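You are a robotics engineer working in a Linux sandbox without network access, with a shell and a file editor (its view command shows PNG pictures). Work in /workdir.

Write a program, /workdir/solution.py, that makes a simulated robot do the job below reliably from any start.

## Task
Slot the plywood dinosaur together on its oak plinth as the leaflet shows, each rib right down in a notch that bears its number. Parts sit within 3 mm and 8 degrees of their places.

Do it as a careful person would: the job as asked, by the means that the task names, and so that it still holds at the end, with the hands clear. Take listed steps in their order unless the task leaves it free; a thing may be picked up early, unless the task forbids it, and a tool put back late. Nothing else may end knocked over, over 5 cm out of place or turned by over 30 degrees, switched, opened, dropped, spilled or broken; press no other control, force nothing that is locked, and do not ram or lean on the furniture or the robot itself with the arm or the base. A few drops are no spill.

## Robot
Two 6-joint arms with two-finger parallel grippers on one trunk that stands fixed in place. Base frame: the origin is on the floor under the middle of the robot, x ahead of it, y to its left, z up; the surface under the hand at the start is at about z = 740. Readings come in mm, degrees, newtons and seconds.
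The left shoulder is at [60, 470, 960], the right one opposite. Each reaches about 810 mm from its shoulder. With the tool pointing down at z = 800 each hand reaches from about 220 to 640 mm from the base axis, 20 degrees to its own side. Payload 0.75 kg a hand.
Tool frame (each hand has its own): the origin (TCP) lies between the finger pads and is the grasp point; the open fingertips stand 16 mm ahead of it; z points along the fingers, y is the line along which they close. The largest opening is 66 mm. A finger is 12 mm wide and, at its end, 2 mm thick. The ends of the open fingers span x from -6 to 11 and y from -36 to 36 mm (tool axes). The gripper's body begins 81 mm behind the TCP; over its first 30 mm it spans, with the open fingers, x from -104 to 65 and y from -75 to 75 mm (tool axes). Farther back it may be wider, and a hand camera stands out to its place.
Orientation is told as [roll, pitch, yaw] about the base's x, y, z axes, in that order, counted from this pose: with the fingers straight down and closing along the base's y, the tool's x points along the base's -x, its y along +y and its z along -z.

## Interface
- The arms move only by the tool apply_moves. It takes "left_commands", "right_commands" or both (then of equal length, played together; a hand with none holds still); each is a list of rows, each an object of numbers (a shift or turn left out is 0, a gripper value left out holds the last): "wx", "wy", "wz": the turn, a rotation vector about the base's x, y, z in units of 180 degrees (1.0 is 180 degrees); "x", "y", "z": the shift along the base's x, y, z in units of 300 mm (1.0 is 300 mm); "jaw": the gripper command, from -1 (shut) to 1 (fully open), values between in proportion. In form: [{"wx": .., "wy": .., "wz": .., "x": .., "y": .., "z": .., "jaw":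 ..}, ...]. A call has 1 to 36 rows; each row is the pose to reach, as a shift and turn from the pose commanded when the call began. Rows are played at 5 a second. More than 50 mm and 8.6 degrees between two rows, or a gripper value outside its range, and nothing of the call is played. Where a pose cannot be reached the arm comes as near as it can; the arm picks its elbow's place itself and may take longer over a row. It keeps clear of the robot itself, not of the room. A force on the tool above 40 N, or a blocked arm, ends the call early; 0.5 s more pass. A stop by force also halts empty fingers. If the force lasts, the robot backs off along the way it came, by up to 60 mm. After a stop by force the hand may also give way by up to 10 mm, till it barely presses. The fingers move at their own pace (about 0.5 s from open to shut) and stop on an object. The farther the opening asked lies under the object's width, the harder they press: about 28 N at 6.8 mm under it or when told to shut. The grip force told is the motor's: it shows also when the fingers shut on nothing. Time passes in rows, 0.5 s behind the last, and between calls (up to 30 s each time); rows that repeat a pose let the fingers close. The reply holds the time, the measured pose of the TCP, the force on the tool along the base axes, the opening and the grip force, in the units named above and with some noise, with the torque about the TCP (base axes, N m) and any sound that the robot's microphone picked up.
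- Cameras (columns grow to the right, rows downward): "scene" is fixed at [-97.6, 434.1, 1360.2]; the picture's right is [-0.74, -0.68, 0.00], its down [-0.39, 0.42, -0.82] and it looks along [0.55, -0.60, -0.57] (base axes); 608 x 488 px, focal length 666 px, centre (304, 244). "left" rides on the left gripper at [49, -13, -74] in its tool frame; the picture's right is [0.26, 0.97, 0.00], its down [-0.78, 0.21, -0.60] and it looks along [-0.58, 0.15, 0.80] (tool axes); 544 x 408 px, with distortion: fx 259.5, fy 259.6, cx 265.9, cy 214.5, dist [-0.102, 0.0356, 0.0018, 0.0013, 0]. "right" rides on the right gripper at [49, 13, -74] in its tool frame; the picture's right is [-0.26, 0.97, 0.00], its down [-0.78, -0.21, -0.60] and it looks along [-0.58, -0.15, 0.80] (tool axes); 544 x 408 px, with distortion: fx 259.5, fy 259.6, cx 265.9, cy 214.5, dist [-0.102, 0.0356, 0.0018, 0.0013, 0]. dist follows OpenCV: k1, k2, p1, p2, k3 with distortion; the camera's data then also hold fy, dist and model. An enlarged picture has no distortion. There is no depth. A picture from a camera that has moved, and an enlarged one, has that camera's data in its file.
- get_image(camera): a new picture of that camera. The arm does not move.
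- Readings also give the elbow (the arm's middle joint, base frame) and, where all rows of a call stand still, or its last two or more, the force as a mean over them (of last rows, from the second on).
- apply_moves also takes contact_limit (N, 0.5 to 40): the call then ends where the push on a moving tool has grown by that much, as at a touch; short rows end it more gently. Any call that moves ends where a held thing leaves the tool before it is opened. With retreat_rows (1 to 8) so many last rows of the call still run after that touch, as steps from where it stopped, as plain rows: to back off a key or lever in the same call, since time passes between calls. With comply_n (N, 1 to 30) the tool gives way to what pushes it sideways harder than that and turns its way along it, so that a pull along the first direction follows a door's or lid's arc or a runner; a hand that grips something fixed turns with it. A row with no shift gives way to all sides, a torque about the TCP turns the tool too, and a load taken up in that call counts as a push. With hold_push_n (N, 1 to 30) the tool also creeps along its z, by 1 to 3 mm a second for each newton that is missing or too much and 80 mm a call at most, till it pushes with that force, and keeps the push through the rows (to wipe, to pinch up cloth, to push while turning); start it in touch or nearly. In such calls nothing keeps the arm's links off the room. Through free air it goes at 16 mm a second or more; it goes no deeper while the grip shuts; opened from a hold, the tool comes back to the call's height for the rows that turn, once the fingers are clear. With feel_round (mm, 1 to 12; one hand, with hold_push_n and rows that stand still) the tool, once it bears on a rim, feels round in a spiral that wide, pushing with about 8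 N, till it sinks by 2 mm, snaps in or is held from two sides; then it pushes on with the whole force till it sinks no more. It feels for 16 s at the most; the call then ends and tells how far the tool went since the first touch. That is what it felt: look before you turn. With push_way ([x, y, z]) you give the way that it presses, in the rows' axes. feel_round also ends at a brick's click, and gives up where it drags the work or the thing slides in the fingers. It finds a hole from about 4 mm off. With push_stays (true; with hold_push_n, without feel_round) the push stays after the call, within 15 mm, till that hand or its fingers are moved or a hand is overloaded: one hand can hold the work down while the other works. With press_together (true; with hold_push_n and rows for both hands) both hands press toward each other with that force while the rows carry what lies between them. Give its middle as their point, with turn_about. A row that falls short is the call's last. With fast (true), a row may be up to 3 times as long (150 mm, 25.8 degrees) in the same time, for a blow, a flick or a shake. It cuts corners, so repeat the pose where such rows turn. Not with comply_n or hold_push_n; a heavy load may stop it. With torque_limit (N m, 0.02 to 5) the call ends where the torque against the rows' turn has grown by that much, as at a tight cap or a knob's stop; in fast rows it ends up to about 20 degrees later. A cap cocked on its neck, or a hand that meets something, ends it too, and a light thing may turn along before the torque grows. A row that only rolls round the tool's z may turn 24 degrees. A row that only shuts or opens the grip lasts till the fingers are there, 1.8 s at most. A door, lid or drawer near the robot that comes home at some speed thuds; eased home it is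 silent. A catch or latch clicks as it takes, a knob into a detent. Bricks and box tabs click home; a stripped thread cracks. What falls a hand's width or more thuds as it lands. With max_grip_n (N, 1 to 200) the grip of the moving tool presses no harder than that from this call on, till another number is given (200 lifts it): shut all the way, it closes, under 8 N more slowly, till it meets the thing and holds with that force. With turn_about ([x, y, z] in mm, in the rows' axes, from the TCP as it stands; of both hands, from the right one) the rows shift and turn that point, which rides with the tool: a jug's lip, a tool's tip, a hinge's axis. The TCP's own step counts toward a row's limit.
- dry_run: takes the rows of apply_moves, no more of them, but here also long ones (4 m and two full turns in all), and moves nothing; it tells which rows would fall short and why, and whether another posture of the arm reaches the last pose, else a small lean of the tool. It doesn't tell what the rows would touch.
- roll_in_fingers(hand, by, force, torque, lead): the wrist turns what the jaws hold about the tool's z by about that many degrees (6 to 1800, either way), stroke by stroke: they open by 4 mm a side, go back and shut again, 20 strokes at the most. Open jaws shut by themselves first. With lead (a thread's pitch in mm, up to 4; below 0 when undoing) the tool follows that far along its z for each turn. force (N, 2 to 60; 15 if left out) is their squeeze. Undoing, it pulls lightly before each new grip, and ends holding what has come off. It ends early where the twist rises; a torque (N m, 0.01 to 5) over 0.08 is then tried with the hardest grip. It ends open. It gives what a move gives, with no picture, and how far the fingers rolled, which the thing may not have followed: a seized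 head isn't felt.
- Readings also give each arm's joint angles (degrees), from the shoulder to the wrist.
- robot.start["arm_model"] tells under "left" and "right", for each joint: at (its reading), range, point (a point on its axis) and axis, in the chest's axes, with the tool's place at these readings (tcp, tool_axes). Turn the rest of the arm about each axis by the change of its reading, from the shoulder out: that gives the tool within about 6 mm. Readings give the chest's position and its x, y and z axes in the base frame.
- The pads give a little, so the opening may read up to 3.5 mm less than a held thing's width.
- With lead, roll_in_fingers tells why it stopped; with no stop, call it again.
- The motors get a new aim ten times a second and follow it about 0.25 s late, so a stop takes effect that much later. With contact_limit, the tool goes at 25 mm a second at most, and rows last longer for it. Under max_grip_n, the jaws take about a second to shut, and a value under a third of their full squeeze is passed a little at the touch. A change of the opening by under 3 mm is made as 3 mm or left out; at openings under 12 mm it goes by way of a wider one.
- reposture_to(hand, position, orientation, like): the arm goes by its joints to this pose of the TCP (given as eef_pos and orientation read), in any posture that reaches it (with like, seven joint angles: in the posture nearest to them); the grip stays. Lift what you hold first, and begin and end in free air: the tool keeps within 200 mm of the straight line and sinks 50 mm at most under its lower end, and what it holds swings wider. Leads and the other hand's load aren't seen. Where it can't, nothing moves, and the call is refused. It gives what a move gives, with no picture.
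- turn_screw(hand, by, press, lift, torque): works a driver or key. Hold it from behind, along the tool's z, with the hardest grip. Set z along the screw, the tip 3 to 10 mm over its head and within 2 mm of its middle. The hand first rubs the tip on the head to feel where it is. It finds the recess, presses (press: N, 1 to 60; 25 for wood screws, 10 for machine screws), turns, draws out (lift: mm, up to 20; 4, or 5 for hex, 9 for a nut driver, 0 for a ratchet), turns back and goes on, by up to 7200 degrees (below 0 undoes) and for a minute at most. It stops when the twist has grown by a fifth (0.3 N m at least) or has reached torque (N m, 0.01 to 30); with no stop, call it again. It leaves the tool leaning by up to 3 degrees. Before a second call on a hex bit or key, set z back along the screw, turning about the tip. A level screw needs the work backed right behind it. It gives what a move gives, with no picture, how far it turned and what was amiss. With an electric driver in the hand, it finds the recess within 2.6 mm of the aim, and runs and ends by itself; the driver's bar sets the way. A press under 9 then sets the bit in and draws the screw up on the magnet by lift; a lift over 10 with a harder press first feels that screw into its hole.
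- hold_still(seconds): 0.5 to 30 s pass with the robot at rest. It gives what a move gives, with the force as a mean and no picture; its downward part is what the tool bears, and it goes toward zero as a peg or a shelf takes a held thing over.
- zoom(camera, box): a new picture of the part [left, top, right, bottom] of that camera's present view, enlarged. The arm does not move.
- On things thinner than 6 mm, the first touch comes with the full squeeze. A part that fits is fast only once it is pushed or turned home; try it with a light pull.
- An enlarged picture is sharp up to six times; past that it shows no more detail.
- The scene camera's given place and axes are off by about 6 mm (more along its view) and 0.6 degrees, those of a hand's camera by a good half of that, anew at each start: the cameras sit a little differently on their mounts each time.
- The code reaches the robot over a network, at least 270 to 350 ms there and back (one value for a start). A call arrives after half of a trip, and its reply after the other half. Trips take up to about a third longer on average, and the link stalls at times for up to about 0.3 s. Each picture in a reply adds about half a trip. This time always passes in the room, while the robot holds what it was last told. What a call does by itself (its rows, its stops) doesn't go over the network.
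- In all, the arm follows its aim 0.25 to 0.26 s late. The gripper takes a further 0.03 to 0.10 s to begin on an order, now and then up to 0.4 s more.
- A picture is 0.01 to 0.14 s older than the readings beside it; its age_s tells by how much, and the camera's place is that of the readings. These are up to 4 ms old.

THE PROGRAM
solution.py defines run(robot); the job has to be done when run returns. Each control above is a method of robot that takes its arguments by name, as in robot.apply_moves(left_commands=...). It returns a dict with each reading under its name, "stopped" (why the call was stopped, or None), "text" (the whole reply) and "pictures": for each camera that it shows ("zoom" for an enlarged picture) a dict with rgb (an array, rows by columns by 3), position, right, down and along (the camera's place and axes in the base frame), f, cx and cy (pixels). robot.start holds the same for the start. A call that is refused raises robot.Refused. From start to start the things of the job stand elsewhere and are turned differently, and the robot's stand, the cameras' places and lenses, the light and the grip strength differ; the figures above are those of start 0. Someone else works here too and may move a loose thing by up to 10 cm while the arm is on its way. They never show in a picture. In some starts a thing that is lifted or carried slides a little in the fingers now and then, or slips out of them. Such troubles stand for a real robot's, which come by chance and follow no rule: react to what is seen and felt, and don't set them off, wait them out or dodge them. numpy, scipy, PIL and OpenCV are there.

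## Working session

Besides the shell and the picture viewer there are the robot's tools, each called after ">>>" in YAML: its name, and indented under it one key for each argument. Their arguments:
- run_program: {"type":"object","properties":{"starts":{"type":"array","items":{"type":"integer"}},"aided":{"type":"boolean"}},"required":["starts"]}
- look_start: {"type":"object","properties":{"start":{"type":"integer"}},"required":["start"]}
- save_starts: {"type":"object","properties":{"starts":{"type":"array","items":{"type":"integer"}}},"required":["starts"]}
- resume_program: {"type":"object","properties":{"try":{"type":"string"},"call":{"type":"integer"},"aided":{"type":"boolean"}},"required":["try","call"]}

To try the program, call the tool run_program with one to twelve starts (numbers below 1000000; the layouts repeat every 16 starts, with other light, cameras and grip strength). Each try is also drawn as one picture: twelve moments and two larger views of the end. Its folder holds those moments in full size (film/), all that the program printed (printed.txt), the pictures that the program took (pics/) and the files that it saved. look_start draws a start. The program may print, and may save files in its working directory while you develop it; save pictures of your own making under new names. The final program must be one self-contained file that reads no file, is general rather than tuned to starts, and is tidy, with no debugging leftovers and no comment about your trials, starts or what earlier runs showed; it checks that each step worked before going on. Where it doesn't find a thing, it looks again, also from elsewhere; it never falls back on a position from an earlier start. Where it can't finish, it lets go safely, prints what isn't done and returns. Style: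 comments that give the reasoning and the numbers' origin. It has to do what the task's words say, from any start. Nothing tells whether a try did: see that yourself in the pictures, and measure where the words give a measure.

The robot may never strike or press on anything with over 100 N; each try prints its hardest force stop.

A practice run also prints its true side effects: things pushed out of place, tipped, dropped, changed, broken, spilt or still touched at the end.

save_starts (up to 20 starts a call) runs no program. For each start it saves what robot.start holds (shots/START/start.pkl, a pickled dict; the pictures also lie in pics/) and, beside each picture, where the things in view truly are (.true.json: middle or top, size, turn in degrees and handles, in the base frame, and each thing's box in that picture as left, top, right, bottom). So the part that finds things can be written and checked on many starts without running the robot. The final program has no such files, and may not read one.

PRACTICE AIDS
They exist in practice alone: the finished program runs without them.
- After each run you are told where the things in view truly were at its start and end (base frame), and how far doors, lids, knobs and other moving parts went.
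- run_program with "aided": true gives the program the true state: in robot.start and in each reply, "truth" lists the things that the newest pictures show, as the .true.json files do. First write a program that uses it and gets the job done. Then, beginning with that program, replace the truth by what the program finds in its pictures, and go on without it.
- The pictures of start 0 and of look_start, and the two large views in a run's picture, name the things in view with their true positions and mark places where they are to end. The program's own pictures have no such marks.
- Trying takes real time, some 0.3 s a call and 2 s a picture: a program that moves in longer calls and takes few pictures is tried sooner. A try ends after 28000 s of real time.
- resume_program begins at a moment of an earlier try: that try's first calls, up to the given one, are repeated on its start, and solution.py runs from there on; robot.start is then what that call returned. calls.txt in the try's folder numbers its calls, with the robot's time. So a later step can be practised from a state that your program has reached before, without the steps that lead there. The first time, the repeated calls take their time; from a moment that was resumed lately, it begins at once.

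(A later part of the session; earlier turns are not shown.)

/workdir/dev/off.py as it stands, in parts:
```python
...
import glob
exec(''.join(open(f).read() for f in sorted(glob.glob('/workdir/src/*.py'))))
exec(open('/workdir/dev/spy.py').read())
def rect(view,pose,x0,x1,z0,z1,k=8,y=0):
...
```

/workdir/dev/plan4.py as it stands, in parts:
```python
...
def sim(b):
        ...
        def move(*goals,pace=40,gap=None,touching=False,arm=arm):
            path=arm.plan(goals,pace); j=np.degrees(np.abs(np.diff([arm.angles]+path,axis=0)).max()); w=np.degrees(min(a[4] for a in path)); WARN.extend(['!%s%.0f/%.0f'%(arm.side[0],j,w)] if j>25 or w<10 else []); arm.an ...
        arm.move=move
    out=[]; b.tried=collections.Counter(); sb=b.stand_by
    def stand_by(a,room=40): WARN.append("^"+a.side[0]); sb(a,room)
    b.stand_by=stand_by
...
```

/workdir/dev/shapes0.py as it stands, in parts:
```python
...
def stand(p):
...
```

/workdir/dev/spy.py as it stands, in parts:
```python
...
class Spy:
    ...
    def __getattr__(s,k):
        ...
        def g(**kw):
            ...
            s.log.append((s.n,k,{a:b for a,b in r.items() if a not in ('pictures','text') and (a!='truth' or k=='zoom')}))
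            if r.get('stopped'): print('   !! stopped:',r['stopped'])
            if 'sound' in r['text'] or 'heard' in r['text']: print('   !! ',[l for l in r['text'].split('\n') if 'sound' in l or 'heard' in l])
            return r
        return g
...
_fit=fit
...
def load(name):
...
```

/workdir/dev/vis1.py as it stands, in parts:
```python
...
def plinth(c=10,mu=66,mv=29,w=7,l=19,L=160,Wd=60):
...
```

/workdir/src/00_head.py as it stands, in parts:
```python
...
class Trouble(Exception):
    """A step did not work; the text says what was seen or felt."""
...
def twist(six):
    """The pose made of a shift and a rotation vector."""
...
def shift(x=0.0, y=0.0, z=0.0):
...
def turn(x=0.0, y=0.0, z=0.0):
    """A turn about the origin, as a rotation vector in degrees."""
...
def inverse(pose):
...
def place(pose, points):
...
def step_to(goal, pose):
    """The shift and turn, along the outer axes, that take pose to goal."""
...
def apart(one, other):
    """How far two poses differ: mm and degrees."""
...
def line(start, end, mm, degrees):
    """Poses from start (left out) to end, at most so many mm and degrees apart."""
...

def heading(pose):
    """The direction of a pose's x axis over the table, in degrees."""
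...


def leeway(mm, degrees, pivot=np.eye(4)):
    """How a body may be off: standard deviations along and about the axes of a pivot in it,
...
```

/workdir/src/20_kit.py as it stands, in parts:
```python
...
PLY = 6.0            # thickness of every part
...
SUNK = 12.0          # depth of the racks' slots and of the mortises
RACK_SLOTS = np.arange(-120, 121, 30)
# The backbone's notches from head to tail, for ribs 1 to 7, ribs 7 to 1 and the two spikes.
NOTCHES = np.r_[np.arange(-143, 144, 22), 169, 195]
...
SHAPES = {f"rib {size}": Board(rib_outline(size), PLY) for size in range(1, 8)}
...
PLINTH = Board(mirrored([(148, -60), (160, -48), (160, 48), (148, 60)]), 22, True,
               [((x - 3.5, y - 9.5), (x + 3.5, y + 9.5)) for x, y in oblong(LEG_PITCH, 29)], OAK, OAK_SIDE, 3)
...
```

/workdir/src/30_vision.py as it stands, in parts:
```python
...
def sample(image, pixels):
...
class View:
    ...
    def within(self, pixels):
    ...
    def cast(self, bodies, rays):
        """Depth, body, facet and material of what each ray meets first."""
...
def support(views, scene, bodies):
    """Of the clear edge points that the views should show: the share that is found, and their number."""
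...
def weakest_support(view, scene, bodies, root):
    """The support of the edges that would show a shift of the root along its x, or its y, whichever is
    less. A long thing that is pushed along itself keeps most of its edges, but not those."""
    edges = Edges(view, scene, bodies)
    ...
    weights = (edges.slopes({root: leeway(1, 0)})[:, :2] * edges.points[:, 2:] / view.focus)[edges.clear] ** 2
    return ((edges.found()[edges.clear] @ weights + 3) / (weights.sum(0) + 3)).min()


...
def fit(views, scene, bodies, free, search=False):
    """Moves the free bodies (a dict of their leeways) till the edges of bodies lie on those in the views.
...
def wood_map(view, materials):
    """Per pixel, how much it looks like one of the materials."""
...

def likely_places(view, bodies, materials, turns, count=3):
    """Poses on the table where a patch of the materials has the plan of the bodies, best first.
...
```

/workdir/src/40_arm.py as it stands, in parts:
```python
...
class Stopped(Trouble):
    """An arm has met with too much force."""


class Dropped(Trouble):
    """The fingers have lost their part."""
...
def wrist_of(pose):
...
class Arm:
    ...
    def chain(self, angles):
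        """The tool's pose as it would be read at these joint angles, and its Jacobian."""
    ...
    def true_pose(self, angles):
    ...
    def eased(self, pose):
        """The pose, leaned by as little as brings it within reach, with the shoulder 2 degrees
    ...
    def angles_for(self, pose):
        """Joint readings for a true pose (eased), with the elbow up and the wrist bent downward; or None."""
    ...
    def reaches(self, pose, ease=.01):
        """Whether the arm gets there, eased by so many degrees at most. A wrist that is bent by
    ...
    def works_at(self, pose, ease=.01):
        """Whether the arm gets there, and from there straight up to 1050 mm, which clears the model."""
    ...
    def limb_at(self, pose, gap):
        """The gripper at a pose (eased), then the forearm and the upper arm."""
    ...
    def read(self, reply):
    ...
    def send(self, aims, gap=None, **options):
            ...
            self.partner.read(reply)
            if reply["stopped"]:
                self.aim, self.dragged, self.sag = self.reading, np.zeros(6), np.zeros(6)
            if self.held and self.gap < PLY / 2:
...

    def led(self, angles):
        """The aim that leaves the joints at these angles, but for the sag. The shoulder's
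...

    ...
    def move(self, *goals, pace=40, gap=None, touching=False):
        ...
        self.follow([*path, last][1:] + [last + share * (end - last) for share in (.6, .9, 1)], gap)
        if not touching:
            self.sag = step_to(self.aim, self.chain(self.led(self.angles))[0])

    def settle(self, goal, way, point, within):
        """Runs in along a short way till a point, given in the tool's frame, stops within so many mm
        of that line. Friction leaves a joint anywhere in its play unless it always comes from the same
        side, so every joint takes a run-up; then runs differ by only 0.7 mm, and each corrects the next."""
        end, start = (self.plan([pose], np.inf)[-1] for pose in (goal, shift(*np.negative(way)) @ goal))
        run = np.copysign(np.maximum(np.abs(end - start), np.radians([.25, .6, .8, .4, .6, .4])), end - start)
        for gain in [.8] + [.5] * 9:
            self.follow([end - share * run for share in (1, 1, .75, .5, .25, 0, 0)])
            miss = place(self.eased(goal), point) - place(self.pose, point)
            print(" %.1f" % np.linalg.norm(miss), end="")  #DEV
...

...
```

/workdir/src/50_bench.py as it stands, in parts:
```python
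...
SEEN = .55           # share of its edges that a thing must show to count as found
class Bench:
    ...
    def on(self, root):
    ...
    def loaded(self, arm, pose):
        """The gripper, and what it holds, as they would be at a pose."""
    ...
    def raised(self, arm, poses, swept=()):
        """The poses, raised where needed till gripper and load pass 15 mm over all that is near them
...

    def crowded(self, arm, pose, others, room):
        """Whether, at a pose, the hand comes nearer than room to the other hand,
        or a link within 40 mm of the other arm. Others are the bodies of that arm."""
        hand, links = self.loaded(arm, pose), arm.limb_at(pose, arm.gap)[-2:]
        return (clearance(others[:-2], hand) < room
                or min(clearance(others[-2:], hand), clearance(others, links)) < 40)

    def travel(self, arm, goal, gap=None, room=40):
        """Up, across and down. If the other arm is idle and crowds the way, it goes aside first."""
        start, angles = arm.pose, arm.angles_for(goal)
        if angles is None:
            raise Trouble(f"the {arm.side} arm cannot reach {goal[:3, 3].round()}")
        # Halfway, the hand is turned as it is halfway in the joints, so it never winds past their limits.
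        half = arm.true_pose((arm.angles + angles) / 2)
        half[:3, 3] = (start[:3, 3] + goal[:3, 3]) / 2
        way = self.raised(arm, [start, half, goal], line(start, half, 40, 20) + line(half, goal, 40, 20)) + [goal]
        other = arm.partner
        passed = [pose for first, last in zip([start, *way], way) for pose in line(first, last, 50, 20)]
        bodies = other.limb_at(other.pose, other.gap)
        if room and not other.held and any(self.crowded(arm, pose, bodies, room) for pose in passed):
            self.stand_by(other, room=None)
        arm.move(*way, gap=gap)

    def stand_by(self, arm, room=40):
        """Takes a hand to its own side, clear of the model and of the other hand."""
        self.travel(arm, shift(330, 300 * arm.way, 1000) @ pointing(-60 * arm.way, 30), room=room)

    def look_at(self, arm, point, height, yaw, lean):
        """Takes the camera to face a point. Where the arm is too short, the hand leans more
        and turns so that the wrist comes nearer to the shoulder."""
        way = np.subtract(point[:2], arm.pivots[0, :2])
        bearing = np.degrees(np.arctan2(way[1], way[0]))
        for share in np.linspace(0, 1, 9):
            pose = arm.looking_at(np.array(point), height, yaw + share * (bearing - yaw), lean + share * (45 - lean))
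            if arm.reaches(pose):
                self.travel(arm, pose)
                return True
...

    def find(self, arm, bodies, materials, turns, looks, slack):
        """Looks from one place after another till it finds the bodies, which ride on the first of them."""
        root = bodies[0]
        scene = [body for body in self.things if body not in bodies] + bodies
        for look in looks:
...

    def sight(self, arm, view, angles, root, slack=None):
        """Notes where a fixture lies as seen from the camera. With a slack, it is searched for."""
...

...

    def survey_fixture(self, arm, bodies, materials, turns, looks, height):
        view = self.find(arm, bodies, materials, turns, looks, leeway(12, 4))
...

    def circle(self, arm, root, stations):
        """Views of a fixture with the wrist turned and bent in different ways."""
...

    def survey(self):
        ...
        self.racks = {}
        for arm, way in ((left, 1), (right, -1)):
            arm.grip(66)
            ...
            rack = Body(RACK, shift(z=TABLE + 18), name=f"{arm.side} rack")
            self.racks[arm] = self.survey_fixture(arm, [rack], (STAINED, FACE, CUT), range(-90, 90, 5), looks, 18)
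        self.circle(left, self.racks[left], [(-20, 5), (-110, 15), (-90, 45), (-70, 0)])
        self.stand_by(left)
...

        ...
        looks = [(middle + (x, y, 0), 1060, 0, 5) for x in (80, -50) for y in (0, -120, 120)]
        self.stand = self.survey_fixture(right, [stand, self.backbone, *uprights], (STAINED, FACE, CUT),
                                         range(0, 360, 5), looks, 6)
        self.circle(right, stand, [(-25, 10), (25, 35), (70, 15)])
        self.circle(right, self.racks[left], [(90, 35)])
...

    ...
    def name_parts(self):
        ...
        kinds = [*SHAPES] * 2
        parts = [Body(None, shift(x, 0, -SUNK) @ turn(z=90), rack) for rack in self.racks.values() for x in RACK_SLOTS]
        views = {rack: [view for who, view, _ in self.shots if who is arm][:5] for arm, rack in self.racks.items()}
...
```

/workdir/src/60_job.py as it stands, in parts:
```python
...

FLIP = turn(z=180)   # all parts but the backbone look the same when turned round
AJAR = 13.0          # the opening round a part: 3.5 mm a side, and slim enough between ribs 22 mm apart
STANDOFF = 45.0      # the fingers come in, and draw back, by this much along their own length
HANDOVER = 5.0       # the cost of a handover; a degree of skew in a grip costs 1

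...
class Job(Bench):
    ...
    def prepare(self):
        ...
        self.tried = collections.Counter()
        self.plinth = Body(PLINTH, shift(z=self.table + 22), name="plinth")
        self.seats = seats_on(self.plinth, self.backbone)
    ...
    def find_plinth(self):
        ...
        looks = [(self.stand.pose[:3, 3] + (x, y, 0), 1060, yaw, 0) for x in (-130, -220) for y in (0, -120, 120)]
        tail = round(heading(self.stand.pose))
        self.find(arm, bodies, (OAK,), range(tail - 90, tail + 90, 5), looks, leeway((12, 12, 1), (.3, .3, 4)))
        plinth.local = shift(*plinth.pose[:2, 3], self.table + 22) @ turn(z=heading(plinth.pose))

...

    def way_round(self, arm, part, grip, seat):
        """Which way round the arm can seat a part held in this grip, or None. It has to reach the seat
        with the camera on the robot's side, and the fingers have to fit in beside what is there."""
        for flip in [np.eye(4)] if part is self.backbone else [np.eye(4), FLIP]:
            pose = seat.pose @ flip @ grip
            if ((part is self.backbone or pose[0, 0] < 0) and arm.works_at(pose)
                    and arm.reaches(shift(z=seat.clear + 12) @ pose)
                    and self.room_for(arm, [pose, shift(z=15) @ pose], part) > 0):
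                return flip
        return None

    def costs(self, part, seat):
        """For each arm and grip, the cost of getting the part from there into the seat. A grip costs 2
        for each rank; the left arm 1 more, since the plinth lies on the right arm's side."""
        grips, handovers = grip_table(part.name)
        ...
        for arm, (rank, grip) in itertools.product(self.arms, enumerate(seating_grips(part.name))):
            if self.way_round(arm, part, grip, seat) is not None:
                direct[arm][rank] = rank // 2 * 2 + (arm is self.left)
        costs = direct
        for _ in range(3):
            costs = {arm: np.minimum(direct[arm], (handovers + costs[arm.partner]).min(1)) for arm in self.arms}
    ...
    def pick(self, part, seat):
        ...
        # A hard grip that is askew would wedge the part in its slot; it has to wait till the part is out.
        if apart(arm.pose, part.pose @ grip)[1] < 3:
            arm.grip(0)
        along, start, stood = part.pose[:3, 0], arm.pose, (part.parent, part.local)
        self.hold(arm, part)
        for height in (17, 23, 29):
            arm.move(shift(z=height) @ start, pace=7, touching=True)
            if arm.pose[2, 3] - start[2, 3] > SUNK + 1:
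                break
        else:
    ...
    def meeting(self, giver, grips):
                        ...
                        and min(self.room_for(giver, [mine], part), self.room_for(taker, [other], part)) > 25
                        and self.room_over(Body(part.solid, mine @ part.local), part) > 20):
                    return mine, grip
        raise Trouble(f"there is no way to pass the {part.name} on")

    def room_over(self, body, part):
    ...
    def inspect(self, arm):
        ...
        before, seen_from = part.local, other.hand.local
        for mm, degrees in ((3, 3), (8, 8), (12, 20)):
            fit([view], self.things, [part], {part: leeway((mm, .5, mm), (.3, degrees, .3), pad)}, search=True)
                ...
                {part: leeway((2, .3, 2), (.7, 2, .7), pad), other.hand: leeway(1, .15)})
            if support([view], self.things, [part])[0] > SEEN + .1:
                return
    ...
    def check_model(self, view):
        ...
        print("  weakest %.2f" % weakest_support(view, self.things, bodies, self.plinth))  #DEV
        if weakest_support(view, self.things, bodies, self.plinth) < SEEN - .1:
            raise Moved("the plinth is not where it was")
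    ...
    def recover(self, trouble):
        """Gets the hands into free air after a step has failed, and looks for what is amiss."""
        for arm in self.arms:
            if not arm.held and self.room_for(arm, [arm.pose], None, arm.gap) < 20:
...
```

View /tmp/o.jpg

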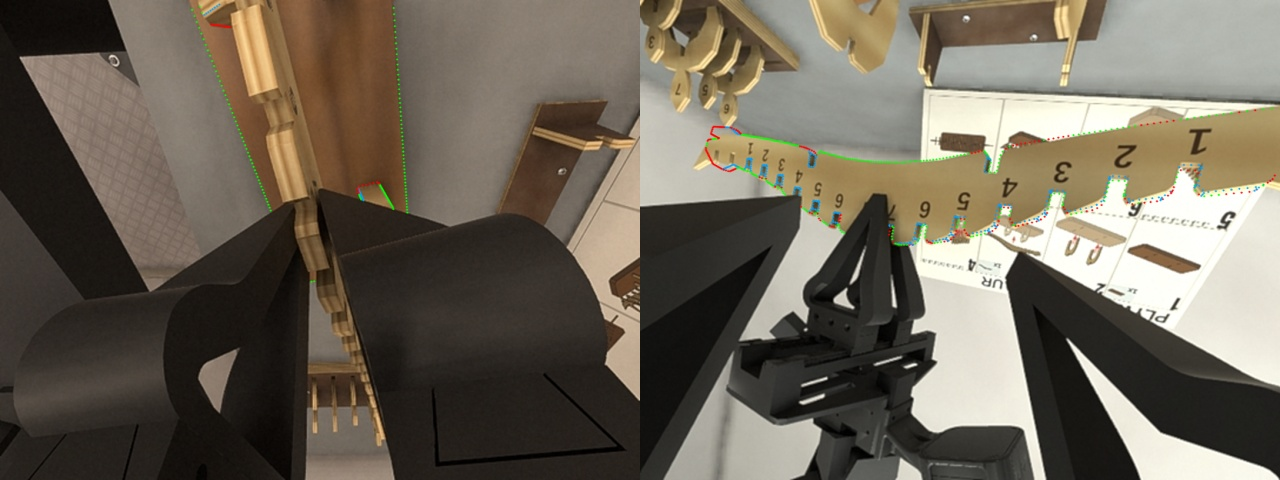

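```bash
cd /workdir; for d in runs/03[35]_start*; do echo -n "${d#runs/} "; grep "find S | backbone" $d/log.txt | awk '{printf "%s ",$NF}'; grep 'find S | plinth' $d/log.txt | head -3 | awk '{printf "| %s ",$NF}';  grep 'find S | left rack' $d/log.txt | head -3 | awk '{printf "; %s ",$NF}';  grep 'find S | right rack' $d/log.txt | head -3 | awk '{printf ", %s ",$NF}'; echo; done; ls runs/035_start102/fits | sed -n 1,12p | tr '\n' ' '
```

```text
033_start10 0.97/658 0.84/664 0.24/226 | 0.98/229 | 0.36/238 | 0.43/206 ; 0.57/914 ; 0.50/796 ; 0.53/807 , 0.58/864 , 0.47/918 , 0.42/749 
033_start11 0.84/661 0.95/657 0.04/312 | 0.94/322 | 0.47/343 | 0.47/303 ; 0.54/909 ; 0.45/810 ; 0.43/828 , 0.55/828 , 0.41/884 , 0.20/866 
033_start12 0.90/664 0.76/667 0.15/310 | 0.75/294 | 0.36/299 | 0.42/281 ; 0.59/845 ; 0.45/813 ; 0.44/774 , 0.54/953 , 0.35/763 , 0.31/764 
033_start13 0.81/667 0.95/659 0.08/239 | 0.94/350 | 0.49/344 | 0.48/350 ; 0.50/879 ; 0.40/910 ; 0.38/810 , 0.58/910 , 0.46/915 , 0.30/723 
033_start14 0.84/661 0.97/659 0.14/232 | 0.87/261 | 0.36/238 | 0.37/249 ; 0.59/848 ; 0.55/916 ; 0.41/854 , 0.58/953 , 0.33/762 , 0.31/854 
033_start2 0.83/660 0.97/658 0.02/333 | 0.98/298 | 0.48/325 | 0.54/267 ; 0.59/934 ; 0.48/854 ; 0.48/748 , 0.61/783 , 0.42/871 , 0.38/736 
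033_start4 0.95/657 0.81/661 0.09/276 | 0.68/425 | 0.38/393 | 0.35/434 ; 0.54/905 ; 0.43/910 ; 0.45/906 , 0.46/897 , 0.38/921 , 0.39/841 
033_start5 0.84/671 0.98/664 0.17/221 | 0.78/444 | 0.41/420 | 0.39/449 ; 0.52/642 ; 0.29/739 ; 0.47/588 , 0.54/801 , 0.33/841 , 0.39/700 
033_start6 0.07/241 0.07/244 0.24/310 0.97/663 0.84/659 0.12/502 | 0.86/244 | 0.35/242 | 0.35/234 ; 0.56/844 ; 0.49/827 ; 0.42/767 , 0.48/756 , 0.43/803 , 0.31/838 
033_start7 0.97/659 0.83/667 0.19/279 | 1.00/296 | 0.42/280 | 0.42/315 ; 0.56/870 ; 0.54/810 ; 0.56/734 , 0.56/882 , 0.43/894 , 0.40/803 
033_start8 0.96/658 0.82/663 0.11/254 | 0.96/298 | 0.50/319 | 0.54/261 ; 0.57/931 ; 0.41/912 ; 0.48/943 , 0.60/879 , 0.42/919 , 0.41/848 
033_start9 0.85/675 0.98/671 0.22/208 | 0.78/445 | 0.42/426 | 0.38/427 ; 0.51/923 ; 0.43/890 ; 0.42/883 , 0.57/785 , 0.40/869 , 0.58/785 
035_start100 0.82/665 0.95/661 0.12/211 | 0.68/434 | 0.40/404 | 0.36/435 ; 0.53/893 ; 0.36/928 ; 0.44/881 , 0.48/912 , 0.42/908 , 0.38/864 
035_start101 0.84/668 0.98/661 0.13/281 | 0.77/443 | 0.41/427 | 0.39/449 ; 0.55/649 ; 0.38/732 ; 0.50/596 , 0.53/804 , 0.36/843 , 0.46/773 
035_start102 0.82/666 0.07/201 0.06/198 | 0.97/247 | 0.37/236 | 0.34/236 ; 0.60/844 ; 0.53/958 ; 0.52/827 , 0.48/755 , 0.41/750 , 0.32/843 
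035_start103 0.96/660 0.82/667 0.17/337 | 1.00/315 | 0.45/298 | 0.44/335 ; 0.59/899 ; 0.50/797 ; 0.43/851 , 0.56/900 , 0.47/938 , 0.40/857 
035_start104 0.95/658 0.81/662 0.18/217 | 0.92/300 | 0.49/319 | 0.48/259 ; 0.53/908 ; 0.44/935 ; 0.38/860 , 0.51/873 , 0.40/885 , 0.32/856 
035_start105 0.80/671 0.94/668 0.21/179 | 0.67/444 | 0.39/438 | 0.41/430 ; 0.57/909 ; 0.47/882 ; 0.46/902 , 0.50/859 , 0.31/852 , 0.35/896 
035_start106 0.97/657 0.82/661 0.14/222 | 0.95/230 | 0.36/241 | 0.41/212 ; 0.60/927 ; 0.50/821 ; 0.47/767 , 0.60/838 , 0.42/934 , 0.47/800 
035_start107 0.82/663 0.95/659 0.15/239 | 0.94/330 | 0.48/346 | 0.50/313 ; 0.56/910 ; 0.45/859 ; 0.39/858 , 0.54/798 , 0.39/893 , 0.19/831 
035_start108 0.97/664 0.83/669 0.16/270 | 0.83/334 | 0.38/339 | 0.42/323 ; 0.58/844 ; 0.45/764 ; 0.46/811 , 0.59/953 , 0.49/958 , 0.33/854 
035_start109 0.85/666 0.97/657 0.18/288 | 0.97/350 | 0.48/341 | 0.49/350 ; 0.59/904 ; 0.47/898 ; 0.43/856 , 0.61/936 , 0.51/937 , 0.49/935 
035_start110 0.83/659 0.97/657 0.03/331 | 0.90/252 | 0.35/246 | 0.36/232 ; 0.64/951 ; 0.44/763 ; 0.56/923 , 0.57/953 , 0.37/763 , 0.38/766 
035_start111 0.95/661 0.82/663 0.04/411 | 0.94/238 | 0.45/273 | 0.95/238 ; 0.59/761 ; 0.46/761 ; 0.47/761 , 0.55/770 , 0.45/752 , 0.37/930 
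001_find_mount.pkl 002_find.pkl 003_find.pkl 004_find.pkl 006_find_mount.pkl 007_find.pkl 008_find.pkl 009_find.pkl 019_find.pkl 020_find.pkl 021_find.pkl 061_find.pkl 
```

```bash
cd /workdir; cat > dev/an18.py <<'E'
exec(open('/workdir/dev/off.py').read())
import sys
for d in sorted(glob.glob('/workdir/runs/03[35]_start*'))[int(sys.argv[1])::4]:
    for group in ((2,3,4),(7,8,9)):
        o=[]
        for k in group:
            f=d+'/fits/%03d_find.pkl'%k
            if not _os.path.exists(f): continue
            views,scene,bodies,free,search=load(f); root=bodies[0]; p=root.local; r=[]
            for shape in (None,'rib 4','rib 7'):
                root.local=p
                sc=scene+([Body(SHAPES[shape],shift(x,0,-SUNK)@turn(z=90),root) for x in RACK_SLOTS] if shape else [])
                _fit(views,sc,bodies,free,True); r.append('%.2f'%support(views,sc,bodies)[0])
            o.append('/'.join(r)+'(%d,%d)'%tuple(root.local[:2,3]))
        print(d[-8:],*o,flush=True)
E
(python3 dev/an18.py 0 > /tmp/a.txt & python3 dev/an18.py 2 > /tmp/b.txt; wait); cat /tmp/a.txt /tmp/b.txt
```

```text
_start10 0.57/0.84/0.70(447,0) 0.50/0.68/0.56(403,-2) 0.53/0.80/0.90(492,-642)
_start10 0.58/0.85/0.76(461,-634) 0.47/0.60/0.50(372,-633) 0.42/0.61/0.59(538,-635)
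_start14 0.59/0.78/0.36(426,155) 0.55/0.59/0.71(393,146) 0.41/0.58/0.48(458,152)
_start14 0.58/0.61/0.52(407,-519) 0.33/0.39/0.40(437,-520) 0.31/0.44/0.28(350,-523)
3_start6 0.56/0.76/0.74(401,145) 0.49/0.60/0.47(361,139) 0.42/0.54/0.46(463,138)
3_start6 0.48/0.60/0.59(420,-455) 0.43/0.55/0.52(462,-458) 0.31/0.52/0.65(371,-452)
start100 0.53/0.71/0.67(412,53) 0.36/0.49/0.50(461,55) 0.44/0.52/0.46(369,53)
start100 0.48/0.63/0.57(408,-601) 0.42/0.49/0.50(456,-599) 0.38/0.49/0.46(353,-601)
start104 0.53/0.72/0.64(516,69) 0.44/0.56/0.43(473,69) 0.38/0.52/0.48(576,68)
start104 0.51/0.69/0.52(489,-593) 0.40/0.47/0.44(468,-590) 0.32/0.45/0.43(551,-591)
start108 0.58/0.77/0.74(408,149) 0.45/0.56/0.60(470,149) 0.46/0.60/0.53(377,148)
start108 0.59/0.75/0.65(401,-493) 0.49/0.51/0.39(451,-490) 0.33/0.53/0.33(322,-500)
_start12 0.59/0.76/0.74(409,149) 0.45/0.60/0.65(379,149) 0.44/0.56/0.57(470,149)
_start12 0.54/0.70/0.60(402,-492) 0.35/0.56/0.28(451,-486) 0.31/0.50/0.57(326,-496)
3_start4 0.54/0.75/0.70(411,53) 0.43/0.53/0.55(459,55) 0.45/0.53/0.57(368,53)
3_start4 0.46/0.67/0.57(408,-600) 0.38/0.49/0.48(456,-599) 0.39/0.51/0.43(358,-601)
3_start8 0.57/0.80/0.73(514,71) 0.41/0.59/0.52(575,70) 0.48/0.61/0.53(470,72)
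3_start8 0.60/0.82/0.76(503,-591) 0.42/0.57/0.62(472,-591) 0.41/0.57/0.55(548,-591)
start102 0.60/0.79/0.75(405,143) 0.53/0.56/0.58(468,135) 0.52/0.62/0.67(375,144)
start102 0.48/0.60/0.65(417,-457) 0.41/0.58/0.57(458,-460) 0.32/0.53/0.64(368,-455)
start106 0.60/0.86/0.77(477,0) 0.50/0.65/0.65(417,-2) 0.47/0.81/0.91(492,-647)
start106 0.60/0.87/0.81(461,-635) 0.42/0.62/0.49(389,-633) 0.47/0.58/0.57(508,-636)
start110 0.64/0.72/0.82(419,147) 0.44/0.50/0.50(484,139) 0.56/0.66/0.53(389,148)
start110 0.57/0.59/0.42(408,-528) 0.37/0.38/0.34(436,-523) 0.38/0.44/0.35(365,-526)
```

```bash
cd /workdir; cat > dev/an19.py <<'E'
exec(open('/workdir/dev/off.py').read().replace("exec(''.join(open(f).read() for f in sorted(glob.glob('/workdir/src/*.py'))))","exec(''.join(open(f).read() for f in sorted(glob.glob('/workdir/src/*.py'))).replace('            best.append(pose)','            best.append(pose); M.append(merit)'))"))
import sys
for d in sorted(glob.glob('/workdir/runs/03[35]_start*'))[int(sys.argv[1])::4]:
    o=[]
    for k in (2,7):
        views,scene,bodies,free,search=load(d+'/fits/%03d_find.pkl'%k); bodies[0].local=shift(z=758); M=[]
        P=likely_places(views[0],bodies,(STAINED, FACE, CUT), range(-90, 90, 5))
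        o+=['%.2f(%d,%d,%d)'%(m,*p[:2,3],heading(p)) for m,p in zip(M,P)]+['|']
    print(d[-8:],*o,flush=True)
E
(python3 dev/an19.py 0 > /tmp/a.txt & python3 dev/an19.py 2 > /tmp/b.txt; wait); cat /tmp/a.txt /tmp/b.txt
```

```text
_start10 0.54(481,2,0) 0.37(421,2,0) 0.34(496,-619,0) | 0.58(460,-628,0) 0.36(400,-628,0) 0.32(520,-628,0) |
_start14 0.69(427,146,0) 0.43(367,146,0) 0.42(487,146,0) | 0.67(403,-517,5) 0.42(463,-514,5) 0.39(343,-523,5) |
3_start6 0.66(406,143,0) 0.44(346,146,0) 0.44(466,143,0) | 0.64(418,-457,-5) 0.41(478,-460,-5) 0.38(358,-451,-5) |
start100 0.62(418,56,0) 0.39(478,56,0) 0.38(358,56,0) | 0.60(406,-601,0) 0.36(466,-601,0) 0.33(346,-601,0) |
start104 0.61(520,74,0) 0.41(460,74,0) 0.39(577,68,-5) | 0.59(505,-589,0) 0.40(445,-589,0) 0.36(565,-589,0) |
start108 0.70(412,149,0) 0.46(472,149,0) 0.45(352,149,0) | 0.66(400,-493,5) 0.41(460,-490,5) 0.39(340,-499,5) |
_start12 0.69(415,149,0) 0.45(355,149,0) 0.45(475,149,0) | 0.62(400,-493,5) 0.40(460,-490,5) 0.36(340,-496,5) |
3_start4 0.61(415,56,0) 0.38(475,56,0) 0.37(355,56,0) | 0.59(409,-598,0) 0.35(469,-598,0) 0.32(349,-598,0) |
3_start8 0.61(520,74,0) 0.43(577,71,-5) 0.41(460,77,0) | 0.60(505,-589,0) 0.43(445,-589,0) 0.36(565,-589,0) |
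start102 0.67(409,143,0) 0.45(469,143,0) 0.44(349,143,0) | 0.65(415,-457,-5) 0.41(475,-463,-5) 0.38(355,-454,-5) |
start106 0.58(481,2,0) 0.39(421,2,0) 0.35(496,-628,0) | 0.60(460,-631,0) 0.43(400,-631,0) 0.32(520,-631,0) |
start110 0.68(427,146,0) 0.43(487,146,0) 0.43(367,149,0) | 0.66(403,-520,5) 0.41(463,-514,5) 0.39(343,-523,5) |
```

```bash
cd /workdir; cat > dev/an20.py <<'E'
exec(open('/workdir/dev/off.py').read())
for run,k in (('035_start108',3),('033_start13',10),('033_start9',14)):
    b=load('/workdir/runs/%s/s%d.pkl'%(run,k)); seat=b.seats[k]; part=b.part_for(seat); arm=b.right
    for rank,grip in enumerate(seating_grips(part.name)):
        for flip in (np.eye(4),FLIP):
            pose=seat.pose@flip@grip
            if pose[0,0]<0:
                a=arm.angles_for(pose); base=twist(arm.errors[6:12])
                print(run,rank,'reach %.0f'%np.linalg.norm(wrist_of(inverse(base)@pose)-arm.pivots[1]),'ease %.1f %.1f'%(apart(arm.eased(pose),pose)[1],apart(arm.eased(shift(z=38)@pose),shift(z=38)@pose)[1]),np.degrees(a).round() if a is not None else None,'room %.1f'%b.room_for(arm,[pose,shift(z=15)@pose],part),b.way_round(arm,part,grip,seat) is not None)
E
python3 dev/an20.py
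```

```text
035_start108 0 reach 378 ease 0.0 0.0 [ 32.  13. 114.  -8.  35.  16.] room 7.6 True
035_start108 1 reach 378 ease 0.0 0.0 [ 32.  13. 114.  -8.  35.  16.] room 7.6 True
035_start108 2 reach 324 ease 0.0 0.0 [ 34.   9. 127. -44.  15.  52.] room 6.1 False
035_start108 3 reach 324 ease 0.0 0.0 [ 34.   9. 127. -44.  15.  52.] room 6.1 False
035_start108 4 reach 433 ease 0.0 0.0 [ 31.  20. 100.  -1.  56.   9.] room 8.7 True
035_start108 5 reach 433 ease 0.0 0.0 [ 31.  20. 100.  -1.  56.   9.] room 8.7 True
035_start108 6 reach 293 ease 0.0 0.0 [  36.    9.  134. -124.   17.  134.] room 4.6 False
035_start108 7 reach 293 ease 0.0 0.0 [  36.    9.  134. -124.   17.  134.] room 4.6 False
033_start13 0 reach 299 ease 0.0 0.0 [  4.   0. 132.  -5.  31.  22.] room 7.6 True
033_start13 1 reach 299 ease 0.0 0.0 [  4.   0. 132.  -5.  31.  22.] room 7.6 True
033_start13 2 reach 245 ease 0.0 0.0 [  7.  -4. 143. -52.  13.  70.] room 6.1 False
033_start13 3 reach 245 ease 0.0 0.0 [  7.  -4. 143. -52.  13.  70.] room 6.1 False
033_start13 4 reach 354 ease 0.0 0.0 [  2.   7. 120.   3.  50.  13.] room 8.7 True
033_start13 5 reach 354 ease 0.0 0.0 [  2.   7. 120.   3.  50.  13.] room 8.7 True
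033_start13 6 reach 212 ease 0.0 0.0 [   9.   -3.  150. -122.   19.  143.] room 4.6 True
033_start13 7 reach 212 ease 0.0 0.0 [   9.   -3.  150. -122.   19.  143.] room 4.6 True
033_start9 0 reach 374 ease 0.0 0.0 [ 20.   6. 115. -20.  45.  42.] room 7.8 True
033_start9 1 reach 374 ease 0.0 0.0 [ 20.   6. 115. -20.  45.  42.] room 7.8 True
033_start9 2 reach 326 ease 0.0 0.0 [ 25.   2. 126. -48.  33.  71.] room 8.1 True
033_start9 3 reach 326 ease 0.0 0.0 [ 25.   2. 126. -48.  33.  71.] room 8.1 True
033_start9 4 reach 423 ease 0.0 0.0 [ 15.  12. 103.  -8.  62.  29.] room 7.7 True
033_start9 5 reach 423 ease 0.0 0.0 [ 15.  12. 103.  -8.  62.  29.] room 7.7 True
033_start9 6 reach 297 ease 0.0 0.0 [ 28.   1. 133. -78.  31. 102.] room 8.3 True
033_start9 7 reach 297 ease 0.0 0.0 [ 28.   1. 133. -78.  31. 102.] room 8.3 True
```

```bash
cd /workdir; cat > dev/ed.py <<'E'
def sub(f,a,b,n=1):
    s=open(f).read(); assert s.count(a)==n,(f,a[:60],s.count(a)); open(f,'w').write(s.replace(a,b))
def cut(f,a,z,b):
    "replaces from the start of a up to the start of z"
    s=open(f).read(); assert s.count(a)==1,(f,a,s.count(a)); i=s.index(a); j=s.index(z,i+1) if z else len(s); open(f,'w').write(s[:i]+b+s[j:])
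H='src/00_head.py';S='src/10_solids.py';K='src/20_kit.py';V='src/30_vision.py';A='src/40_arm.py';B='src/50_bench.py';J='src/60_job.py'
E
python3 - <<'E'
exec(open('dev/ed.py').read())
sub(V,'''    less. A long thing that is pushed along itself keeps most of its edges, but not those."""''','''    less. A long thing that is pushed along itself keeps most of its edges, but not those. To keep
    a handful of points from deciding, 30 more are counted as found."""''')
sub(V,"@ weights + 3) / (weights.sum(0) + 3))","@ weights + 30) / (weights.sum(0) + 30))")
cut(V,'def likely_places',None,'''def likely_places(view, bodies, materials, headings, around):
    """Poses on the table, within 300 mm of a point, where a patch of the materials has the plan of
    the bodies: the best, and up to two that are nearly as good. The first body carries the others."""
    cell, start = 3.0, bodies[0].pose
    height = start[2, 3]
    x, y = np.meshgrid(*(middle + np.arange(-450, 450, cell) for middle in around[:2]))
    points = place(inverse(view.camera.pose), np.dstack([x, y, np.full_like(x, height)]))
    pixels = view.pixels(points)
    shown = view.within(pixels) & (points[..., 2] > 50)
    shown[shown] = view.cast([], points[shown])[0] > 1
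    wood = sample(wood_map(view, materials), pixels)
    found = []
    for angle in headings:
        plan = np.zeros((181, 181), np.uint8)
        for body in bodies:
            corners = place(turn(z=angle) @ inverse(start) @ body.pose, body.solid.corners)
            for ring in np.split(np.int32(np.rint(corners[:, :2] / cell)) + 90, 2):
                cv2.fillPoly(plan, [ring], 1)
        rim = np.float32(cv2.dilate(plan, np.ones((13, 13))) - cv2.dilate(plan, np.ones((3, 3))))
        merit = (cv2.filter2D((wood - .2) * shown, -1, np.float32(plan / plan.sum()), borderType=0)
                 - cv2.filter2D(wood * shown, -1, rim / rim.sum(), borderType=0))
        merit[np.hypot(x - around[0], y - around[1]) > 300] = -1
        for _ in range(3):
            top = np.unravel_index(merit.argmax(), merit.shape)
            found.append((merit[top], shift(x[top], y[top], height) @ turn(z=angle)))
            merit[np.hypot(x - x[top], y - y[top]) < 60] = -1
    found.sort(key=lambda entry: -entry[0])
    best = []
    for merit, pose in found:
        if merit > max(.15, .8 * found[0][0]) and all(max(apart(pose, other)) > 30 for other in best):
            best.append(pose)
    return best[:3]


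''')
cut(A,'            if reply["stopped"]:\n                self.aim,','    def led(','''            # A call that is stopped or falls short leaves the robot's own aim where the arm is.
            stop = reply["stopped"] or next((text for name, text in reply.items() if "out of reach" in name), None)
            if stop:
                self.aim, self.dragged, self.sag = self.reading, np.zeros(6), np.zeros(6)
            if self.held and self.gap < PLY / 2:
                raise Dropped(f"the {self.side} hand has lost the {self.held.name}")
            if stop:
                raise Stopped(f"the {self.side} arm was stopped: {stop}")

''')
sub(A,'"""An arm has met with too much force."""','"""An arm has met with too much force, or could not go on."""')
sub(A,'''        if not touching:
            self.sag = step_to(self.aim, self.chain(self.led(self.angles))[0])
''','''        if not touching:
            self.expect(goals[-1])
            self.sag = step_to(self.aim, self.chain(self.led(self.angles))[0])

    def expect(self, goal):
        """Sag and friction leave the tool about a centimetre off; 30 mm or 10 degrees mean it is held up."""
        if np.any(np.greater(apart(self.eased(goal), self.pose), (30, 10))):
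            raise Stopped(f"the {self.side} arm is held up on its way to {goal[:3, 3].round()}")
''')
sub(A,'''            miss = place(self.eased(goal), point)''','''            self.expect(goal)
            miss = place(self.eased(goal), point)''')
cut(B,'    def crowded(','    def stand_by(','''    def crowded(self, arm, pose, others, room):
        """Whether, at a pose, the hand comes nearer than room to the other hand, or a link within
        25 mm of the other arm. Others are the bodies of that arm, the two links last."""
        hand, links = self.loaded(arm, pose), arm.limb_at(pose, arm.gap)[-2:]
        return (clearance(others[:-2], hand) < room
                or min(clearance(others[-2:], hand), clearance(others, links)) < 25)

    def route(self, arm, goal, detour):
        """Up, across and down; the way across is shifted to the arm's own side by the detour."""
        start, angles = arm.pose, arm.angles_for(goal)
        if angles is None:
            raise Trouble(f"the {arm.side} arm cannot reach {goal[:3, 3].round()}")
        # Halfway, the hand is turned as it is halfway in the joints, so it never winds past their limits.
        half = arm.true_pose((arm.angles + angles) / 2)
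        half[:3, 3] = (start[:3, 3] + goal[:3, 3]) / 2
        across = [shift(y=detour * arm.way) @ pose for pose in (start, half, goal)]
        corners = [start, *across, goal] if detour else across
        return self.raised(arm, corners, passing(corners)) + [goal]

    def travel(self, arm, goal, gap=None, room=40):
        """Goes to a pose. If the other arm crowds the way, that goes aside first or, if it is busy, is skirted."""
        other = arm.partner
        bodies = [other.held] * bool(other.held) + other.limb_at(other.pose, other.gap)

        def free(way):
            return room is None or not any(self.crowded(arm, pose, bodies, room) for pose in passing([arm.pose, *way]))

        way = self.route(arm, goal, 0)
        if other.held:
            ways = (self.route(arm, goal, detour) for detour in (0, 80, 160))
            way = next((way for way in ways if free(way)), way)
        elif not free(way):
            self.stand_by(other, room=None)
        arm.move(*way, gap=gap)

''')
sub(H,'''def heading(pose):''','''def passing(corners):
    """Poses along straight lines through the corners, close enough to show up what is in the way."""
    return [pose for start, end in zip(corners, corners[1:]) for pose in line(start, end, 40, 20)]


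def heading(pose):''')
cut(B,'    def find(self','    def sight(','''    def find(self, arm, bodies, materials, headings, looks, slack, ways=(np.eye(4),), screens=()):
        """Looks from one place after another till it finds the bodies, which ride on the first of them.
        Each likely place is tried in all the ways; screens stand in for what may hide the bodies."""
        root = bodies[0]
        others = [body for body in self.things if body not in bodies]
        scene = [*others, *bodies, *screens]
        for look in looks:
            if not self.look_at(arm, *look):
                continue
            view, tried = self.view(arm), []
            for pose, way in itertools.product(likely_places(view, bodies, materials, headings, look[0]), ways):
                root.local = pose @ way
                fit([view], scene, bodies, {root: slack}, search=True)
                share, count = support([view], scene, bodies)
                tried.append((share * count / (count + 40), root.local))
            merit, pose = max(tried, key=lambda entry: entry[0], default=(0, None))
            root.local = pose if merit > .45 else start
            if merit > .45:
                self.things = others + bodies
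                return view
        raise Trouble(f"the {root.name} is not to be found")

'''.replace("        root = bodies[0]\n","        root, start = bodies[0], bodies[0].local\n"))
cut(B,'    def survey_fixture','    def circle','''    def survey_fixture(self, arm, bodies, looks, height, **options):
        view = self.find(arm, bodies, (STAINED, FACE, CUT), range(-90, 90, 5), looks, leeway(12, 4), **options)
        self.fixtures.append((bodies[0], height))
        self.shoot(arm, bodies[0], view)
        self.adjust()
        return bodies[0]

''')
sub(B,'''            self.racks[arm] = self.survey_fixture(arm, [rack], (STAINED, FACE, CUT), range(-90, 90, 5), looks, 18)
''','''            screens = [Body(SHAPES["rib 4"], slot, rack) for slot in SLOTS]
            self.racks[arm] = self.survey_fixture(arm, [rack], looks, 18, screens=screens)
''')
sub(B,'''        self.stand = self.survey_fixture(right, [stand, self.backbone, *uprights], (STAINED, FACE, CUT),
                                         range(0, 360, 5), looks, 6)
''','''        self.stand = self.survey_fixture(right, [stand, self.backbone, *uprights], looks, 6, ways=(np.eye(4), FLIP))
''')
sub(B,"[Body(None, shift(x, 0, -SUNK) @ turn(z=90), rack) for rack in self.racks.values() for x in RACK_SLOTS]","[Body(None, slot, rack) for rack in self.racks.values() for slot in SLOTS]")
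sub(B,"for arm, way in ((left, 1), (right, -1)):","for arm in self.arms:")
sub(K,"RACK_SLOTS = np.arange(-120, 121, 30)\n","FLIP = turn(z=180)   # all parts but the backbone look the same when turned round\nRACK_SLOTS = np.arange(-120, 121, 30)\nSLOTS = [shift(x, 0, -SUNK) @ turn(z=90) for x in RACK_SLOTS]   # how the parts stand in a rack\n")
sub(J,"FLIP = turn(z=180)   # all parts but the backbone look the same when turned round\n","")
sub(J,'''        self.plinth = Body(PLINTH, shift(z=self.table + 22), name="plinth")''','''        self.plinth = Body(PLINTH, shift(z=self.table + 22) @ turn(z=heading(self.stand.pose)), name="plinth")''')
sub(J,'''        tail = round(heading(self.stand.pose))
        self.find(arm, bodies, (OAK,), range(tail - 90, tail + 90, 5), looks, leeway((12, 12, 1), (.3, .3, 4)))
''','''        headings = heading(plinth.pose) + np.arange(-90, 90, 5)
        self.find(arm, bodies, (OAK,), headings, looks, leeway((12, 12, 1), (.3, .3, 4)))
''')
cut(J,'    def way_round','    def costs','''    def way_round(self, arm, part, grip, seat):
        """Which way round the arm can seat a part held in this grip, or None. It has to reach the seat
        with the camera on the robot's side, and the fingers have to fit in beside what is there."""
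        for flip in [np.eye(4)] if part is self.backbone else [np.eye(4), FLIP]:
            pose = seat.pose @ flip @ grip
            if ((part is self.backbone or pose[0, 0] < 0) and arm.works_at(pose)
                    and arm.reaches(shift(z=seat.clear + 12) @ pose)
                    and self.room_for(arm, [pose, shift(z=15) @ pose], part) > 0):
                return flip
        return None

''')
sub(J,'''            if self.way_round(arm, part, grip, seat) is not None:
                direct[arm][rank] = rank // 2 * 2 + (arm is self.left)
''','''            if self.way_round(arm, part, grip, seat) is not None:
                tight = any(self.way_round(arm, part, grip @ turn(y=tilt), seat) is None for tilt in (-2, 2))
                direct[arm][rank] = rank // 2 * 2 + (arm is self.left) + 3 * HANDOVER * tight
''')
sub(J,'''for each rank; the left arm 1 more, since the plinth lies on the right arm's side."""''','''for each rank; the left arm 1 more, since the plinth lies on the right arm's side. One that
        would not do if it came out 2 degrees off is the last resort."""''')
sub(J,'''        if apart(arm.pose, part.pose @ grip)[1] < 3:
            arm.grip(0)
''','''        askew = apart(arm.pose, part.pose @ grip)[1] > 3
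        if not askew:
            arm.grip(0)
''')
sub(J,'''        for height in (17, 23, 29):
            arm.move(shift(z=height) @ start, pace=7, touching=True)
            if arm.pose[2, 3] - start[2, 3] > SUNK + 1:
''','''        for height in (17, 23, 29, 35):
            arm.move(shift(z=height) @ start, pace=7, touching=True)
            if arm.pose[2, 3] - start[2, 3] > SUNK + (10 if askew else 1):
''')
sub(J,'''                        and self.room_over(Body(part.solid, mine @ part.local), part) > 20):
''','''                        and self.room_over(Body(part.solid, mine @ part.local), part) > 20
                        and not any(self.crowded(giver, mine, taker.limb_at(other @ shift(z=-back), 20), -np.inf)
                                    for back in (0, 100))):
''')
sub(J,'''        for mm, degrees in ((3, 3), (8, 8), (12, 20)):''','''        for mm, degrees, needed in ((3, 3, .8), (8, 8, .8), (12, 20, .7), (3, 3, SEEN)):''')
sub(J,"[0] > SEEN + .1:","[0] > needed:")
sub(J,"self.plinth) < SEEN - .1:","self.plinth) < SEEN - .05:")
sub('dev/spy.py',"if r.get('stopped'): print('   !! stopped:',r['stopped'])","if r.get('stopped'): print('   !! stopped:',r['stopped'])\n            for key in r:\n                if 'leant' in key or 'out of reach' in key: print('   !!',s.n,key,r[key])")
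E
sed -i 's/^        arm.move=move$/        arm.move=move/' dev/plan4.py; ./build.sh dev/spy.py dev/full.py; (python3 dev/plan4.py 8 12 1 5 > /tmp/a.txt &  python3 dev/plan4.py 9 0 3 15 > /tmp/b.txt; wait); cat /tmp/a.txt /tmp/b.txt
```

```text
8 *l11~8>r1!l25/21^l r0 r0^l *r0^l^l *r2^l *l13>r0^l *l13>r0^l *r2^l *l11~1>r0^l r0^l r3>l12>r1 r0 r0 r0 r0 r1 *l11>r0^l r0 *r0^l 53s
12 *l11>r1^r^l r0^l r0^l *l0^r^r *l3^r *l0^r *l13>r0!l30/21^l!l26/22 *r2~2^l *l11>r0^r^l *l11>r0^r r2>l13>r0^l^l r0^l r3^l r0^l r0^l r0^l r0^l r0^l *l1>r10>l11>r0^l 56s
1 *l11>r1^l r0^l r0^l *r0^l *r2^l *l13>r0^r^l *r2^l *r2^l *l11>r0^r^l *l11>r0^r^l r3 r0^l r3^l r0^l r0^l r0^l r0^l r0 *r0^l 54s
5 *l5^r^r r0^l^l r0^l *l0^r^r *l2^r *l2^r *l2^r *l2^r *l11>r0^l^l r0^l r3^l r0^l r0^l r0^l r0^l r0^l *l11>r0^l^l r0 *r2^l^l^l 53s
9 *l11~8>r1^l r0 r0 *r0^l^l *r2^l *l13>r0^r^l *l13>r0^l *r2^l r1 r0 r6 r0!r26/20 r0 r0 r0 *l11~1>r0 *l11>r0 r0 *r0^l 55s
0 *l11>r1^r^l r0^l r0^l *l0^r^r *r2^l^l^l *l3^r^r *l13>r0^l *r2~2^l *l11>r0^r^l *l11>r0^r^l^l r2^l r0^l r3^l r0^l r0^l r0^l r0^l r0 *r0^l^l 54s
3 *l5^r^r r0^l^l r0^l *l0^r^r *r2^l^l^l *l0^r^r *l3^r *l2^r *l11>r0^l *l11>r0^r^l^l r2^l r0^l r3^l r0^l r0^l r0^l r0^l r0 *r0^l^l 54s
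15 *l11>r1^r^l r0^l r0^l *r0^l *r2^l *l1^r^r *l13>r0^l *r2^l *l11>r0^l *l11>r0^r^l r3^l r0^l r3^l r0^l r0^l r0^l r0^l r0^l *l11>r0 53s
```

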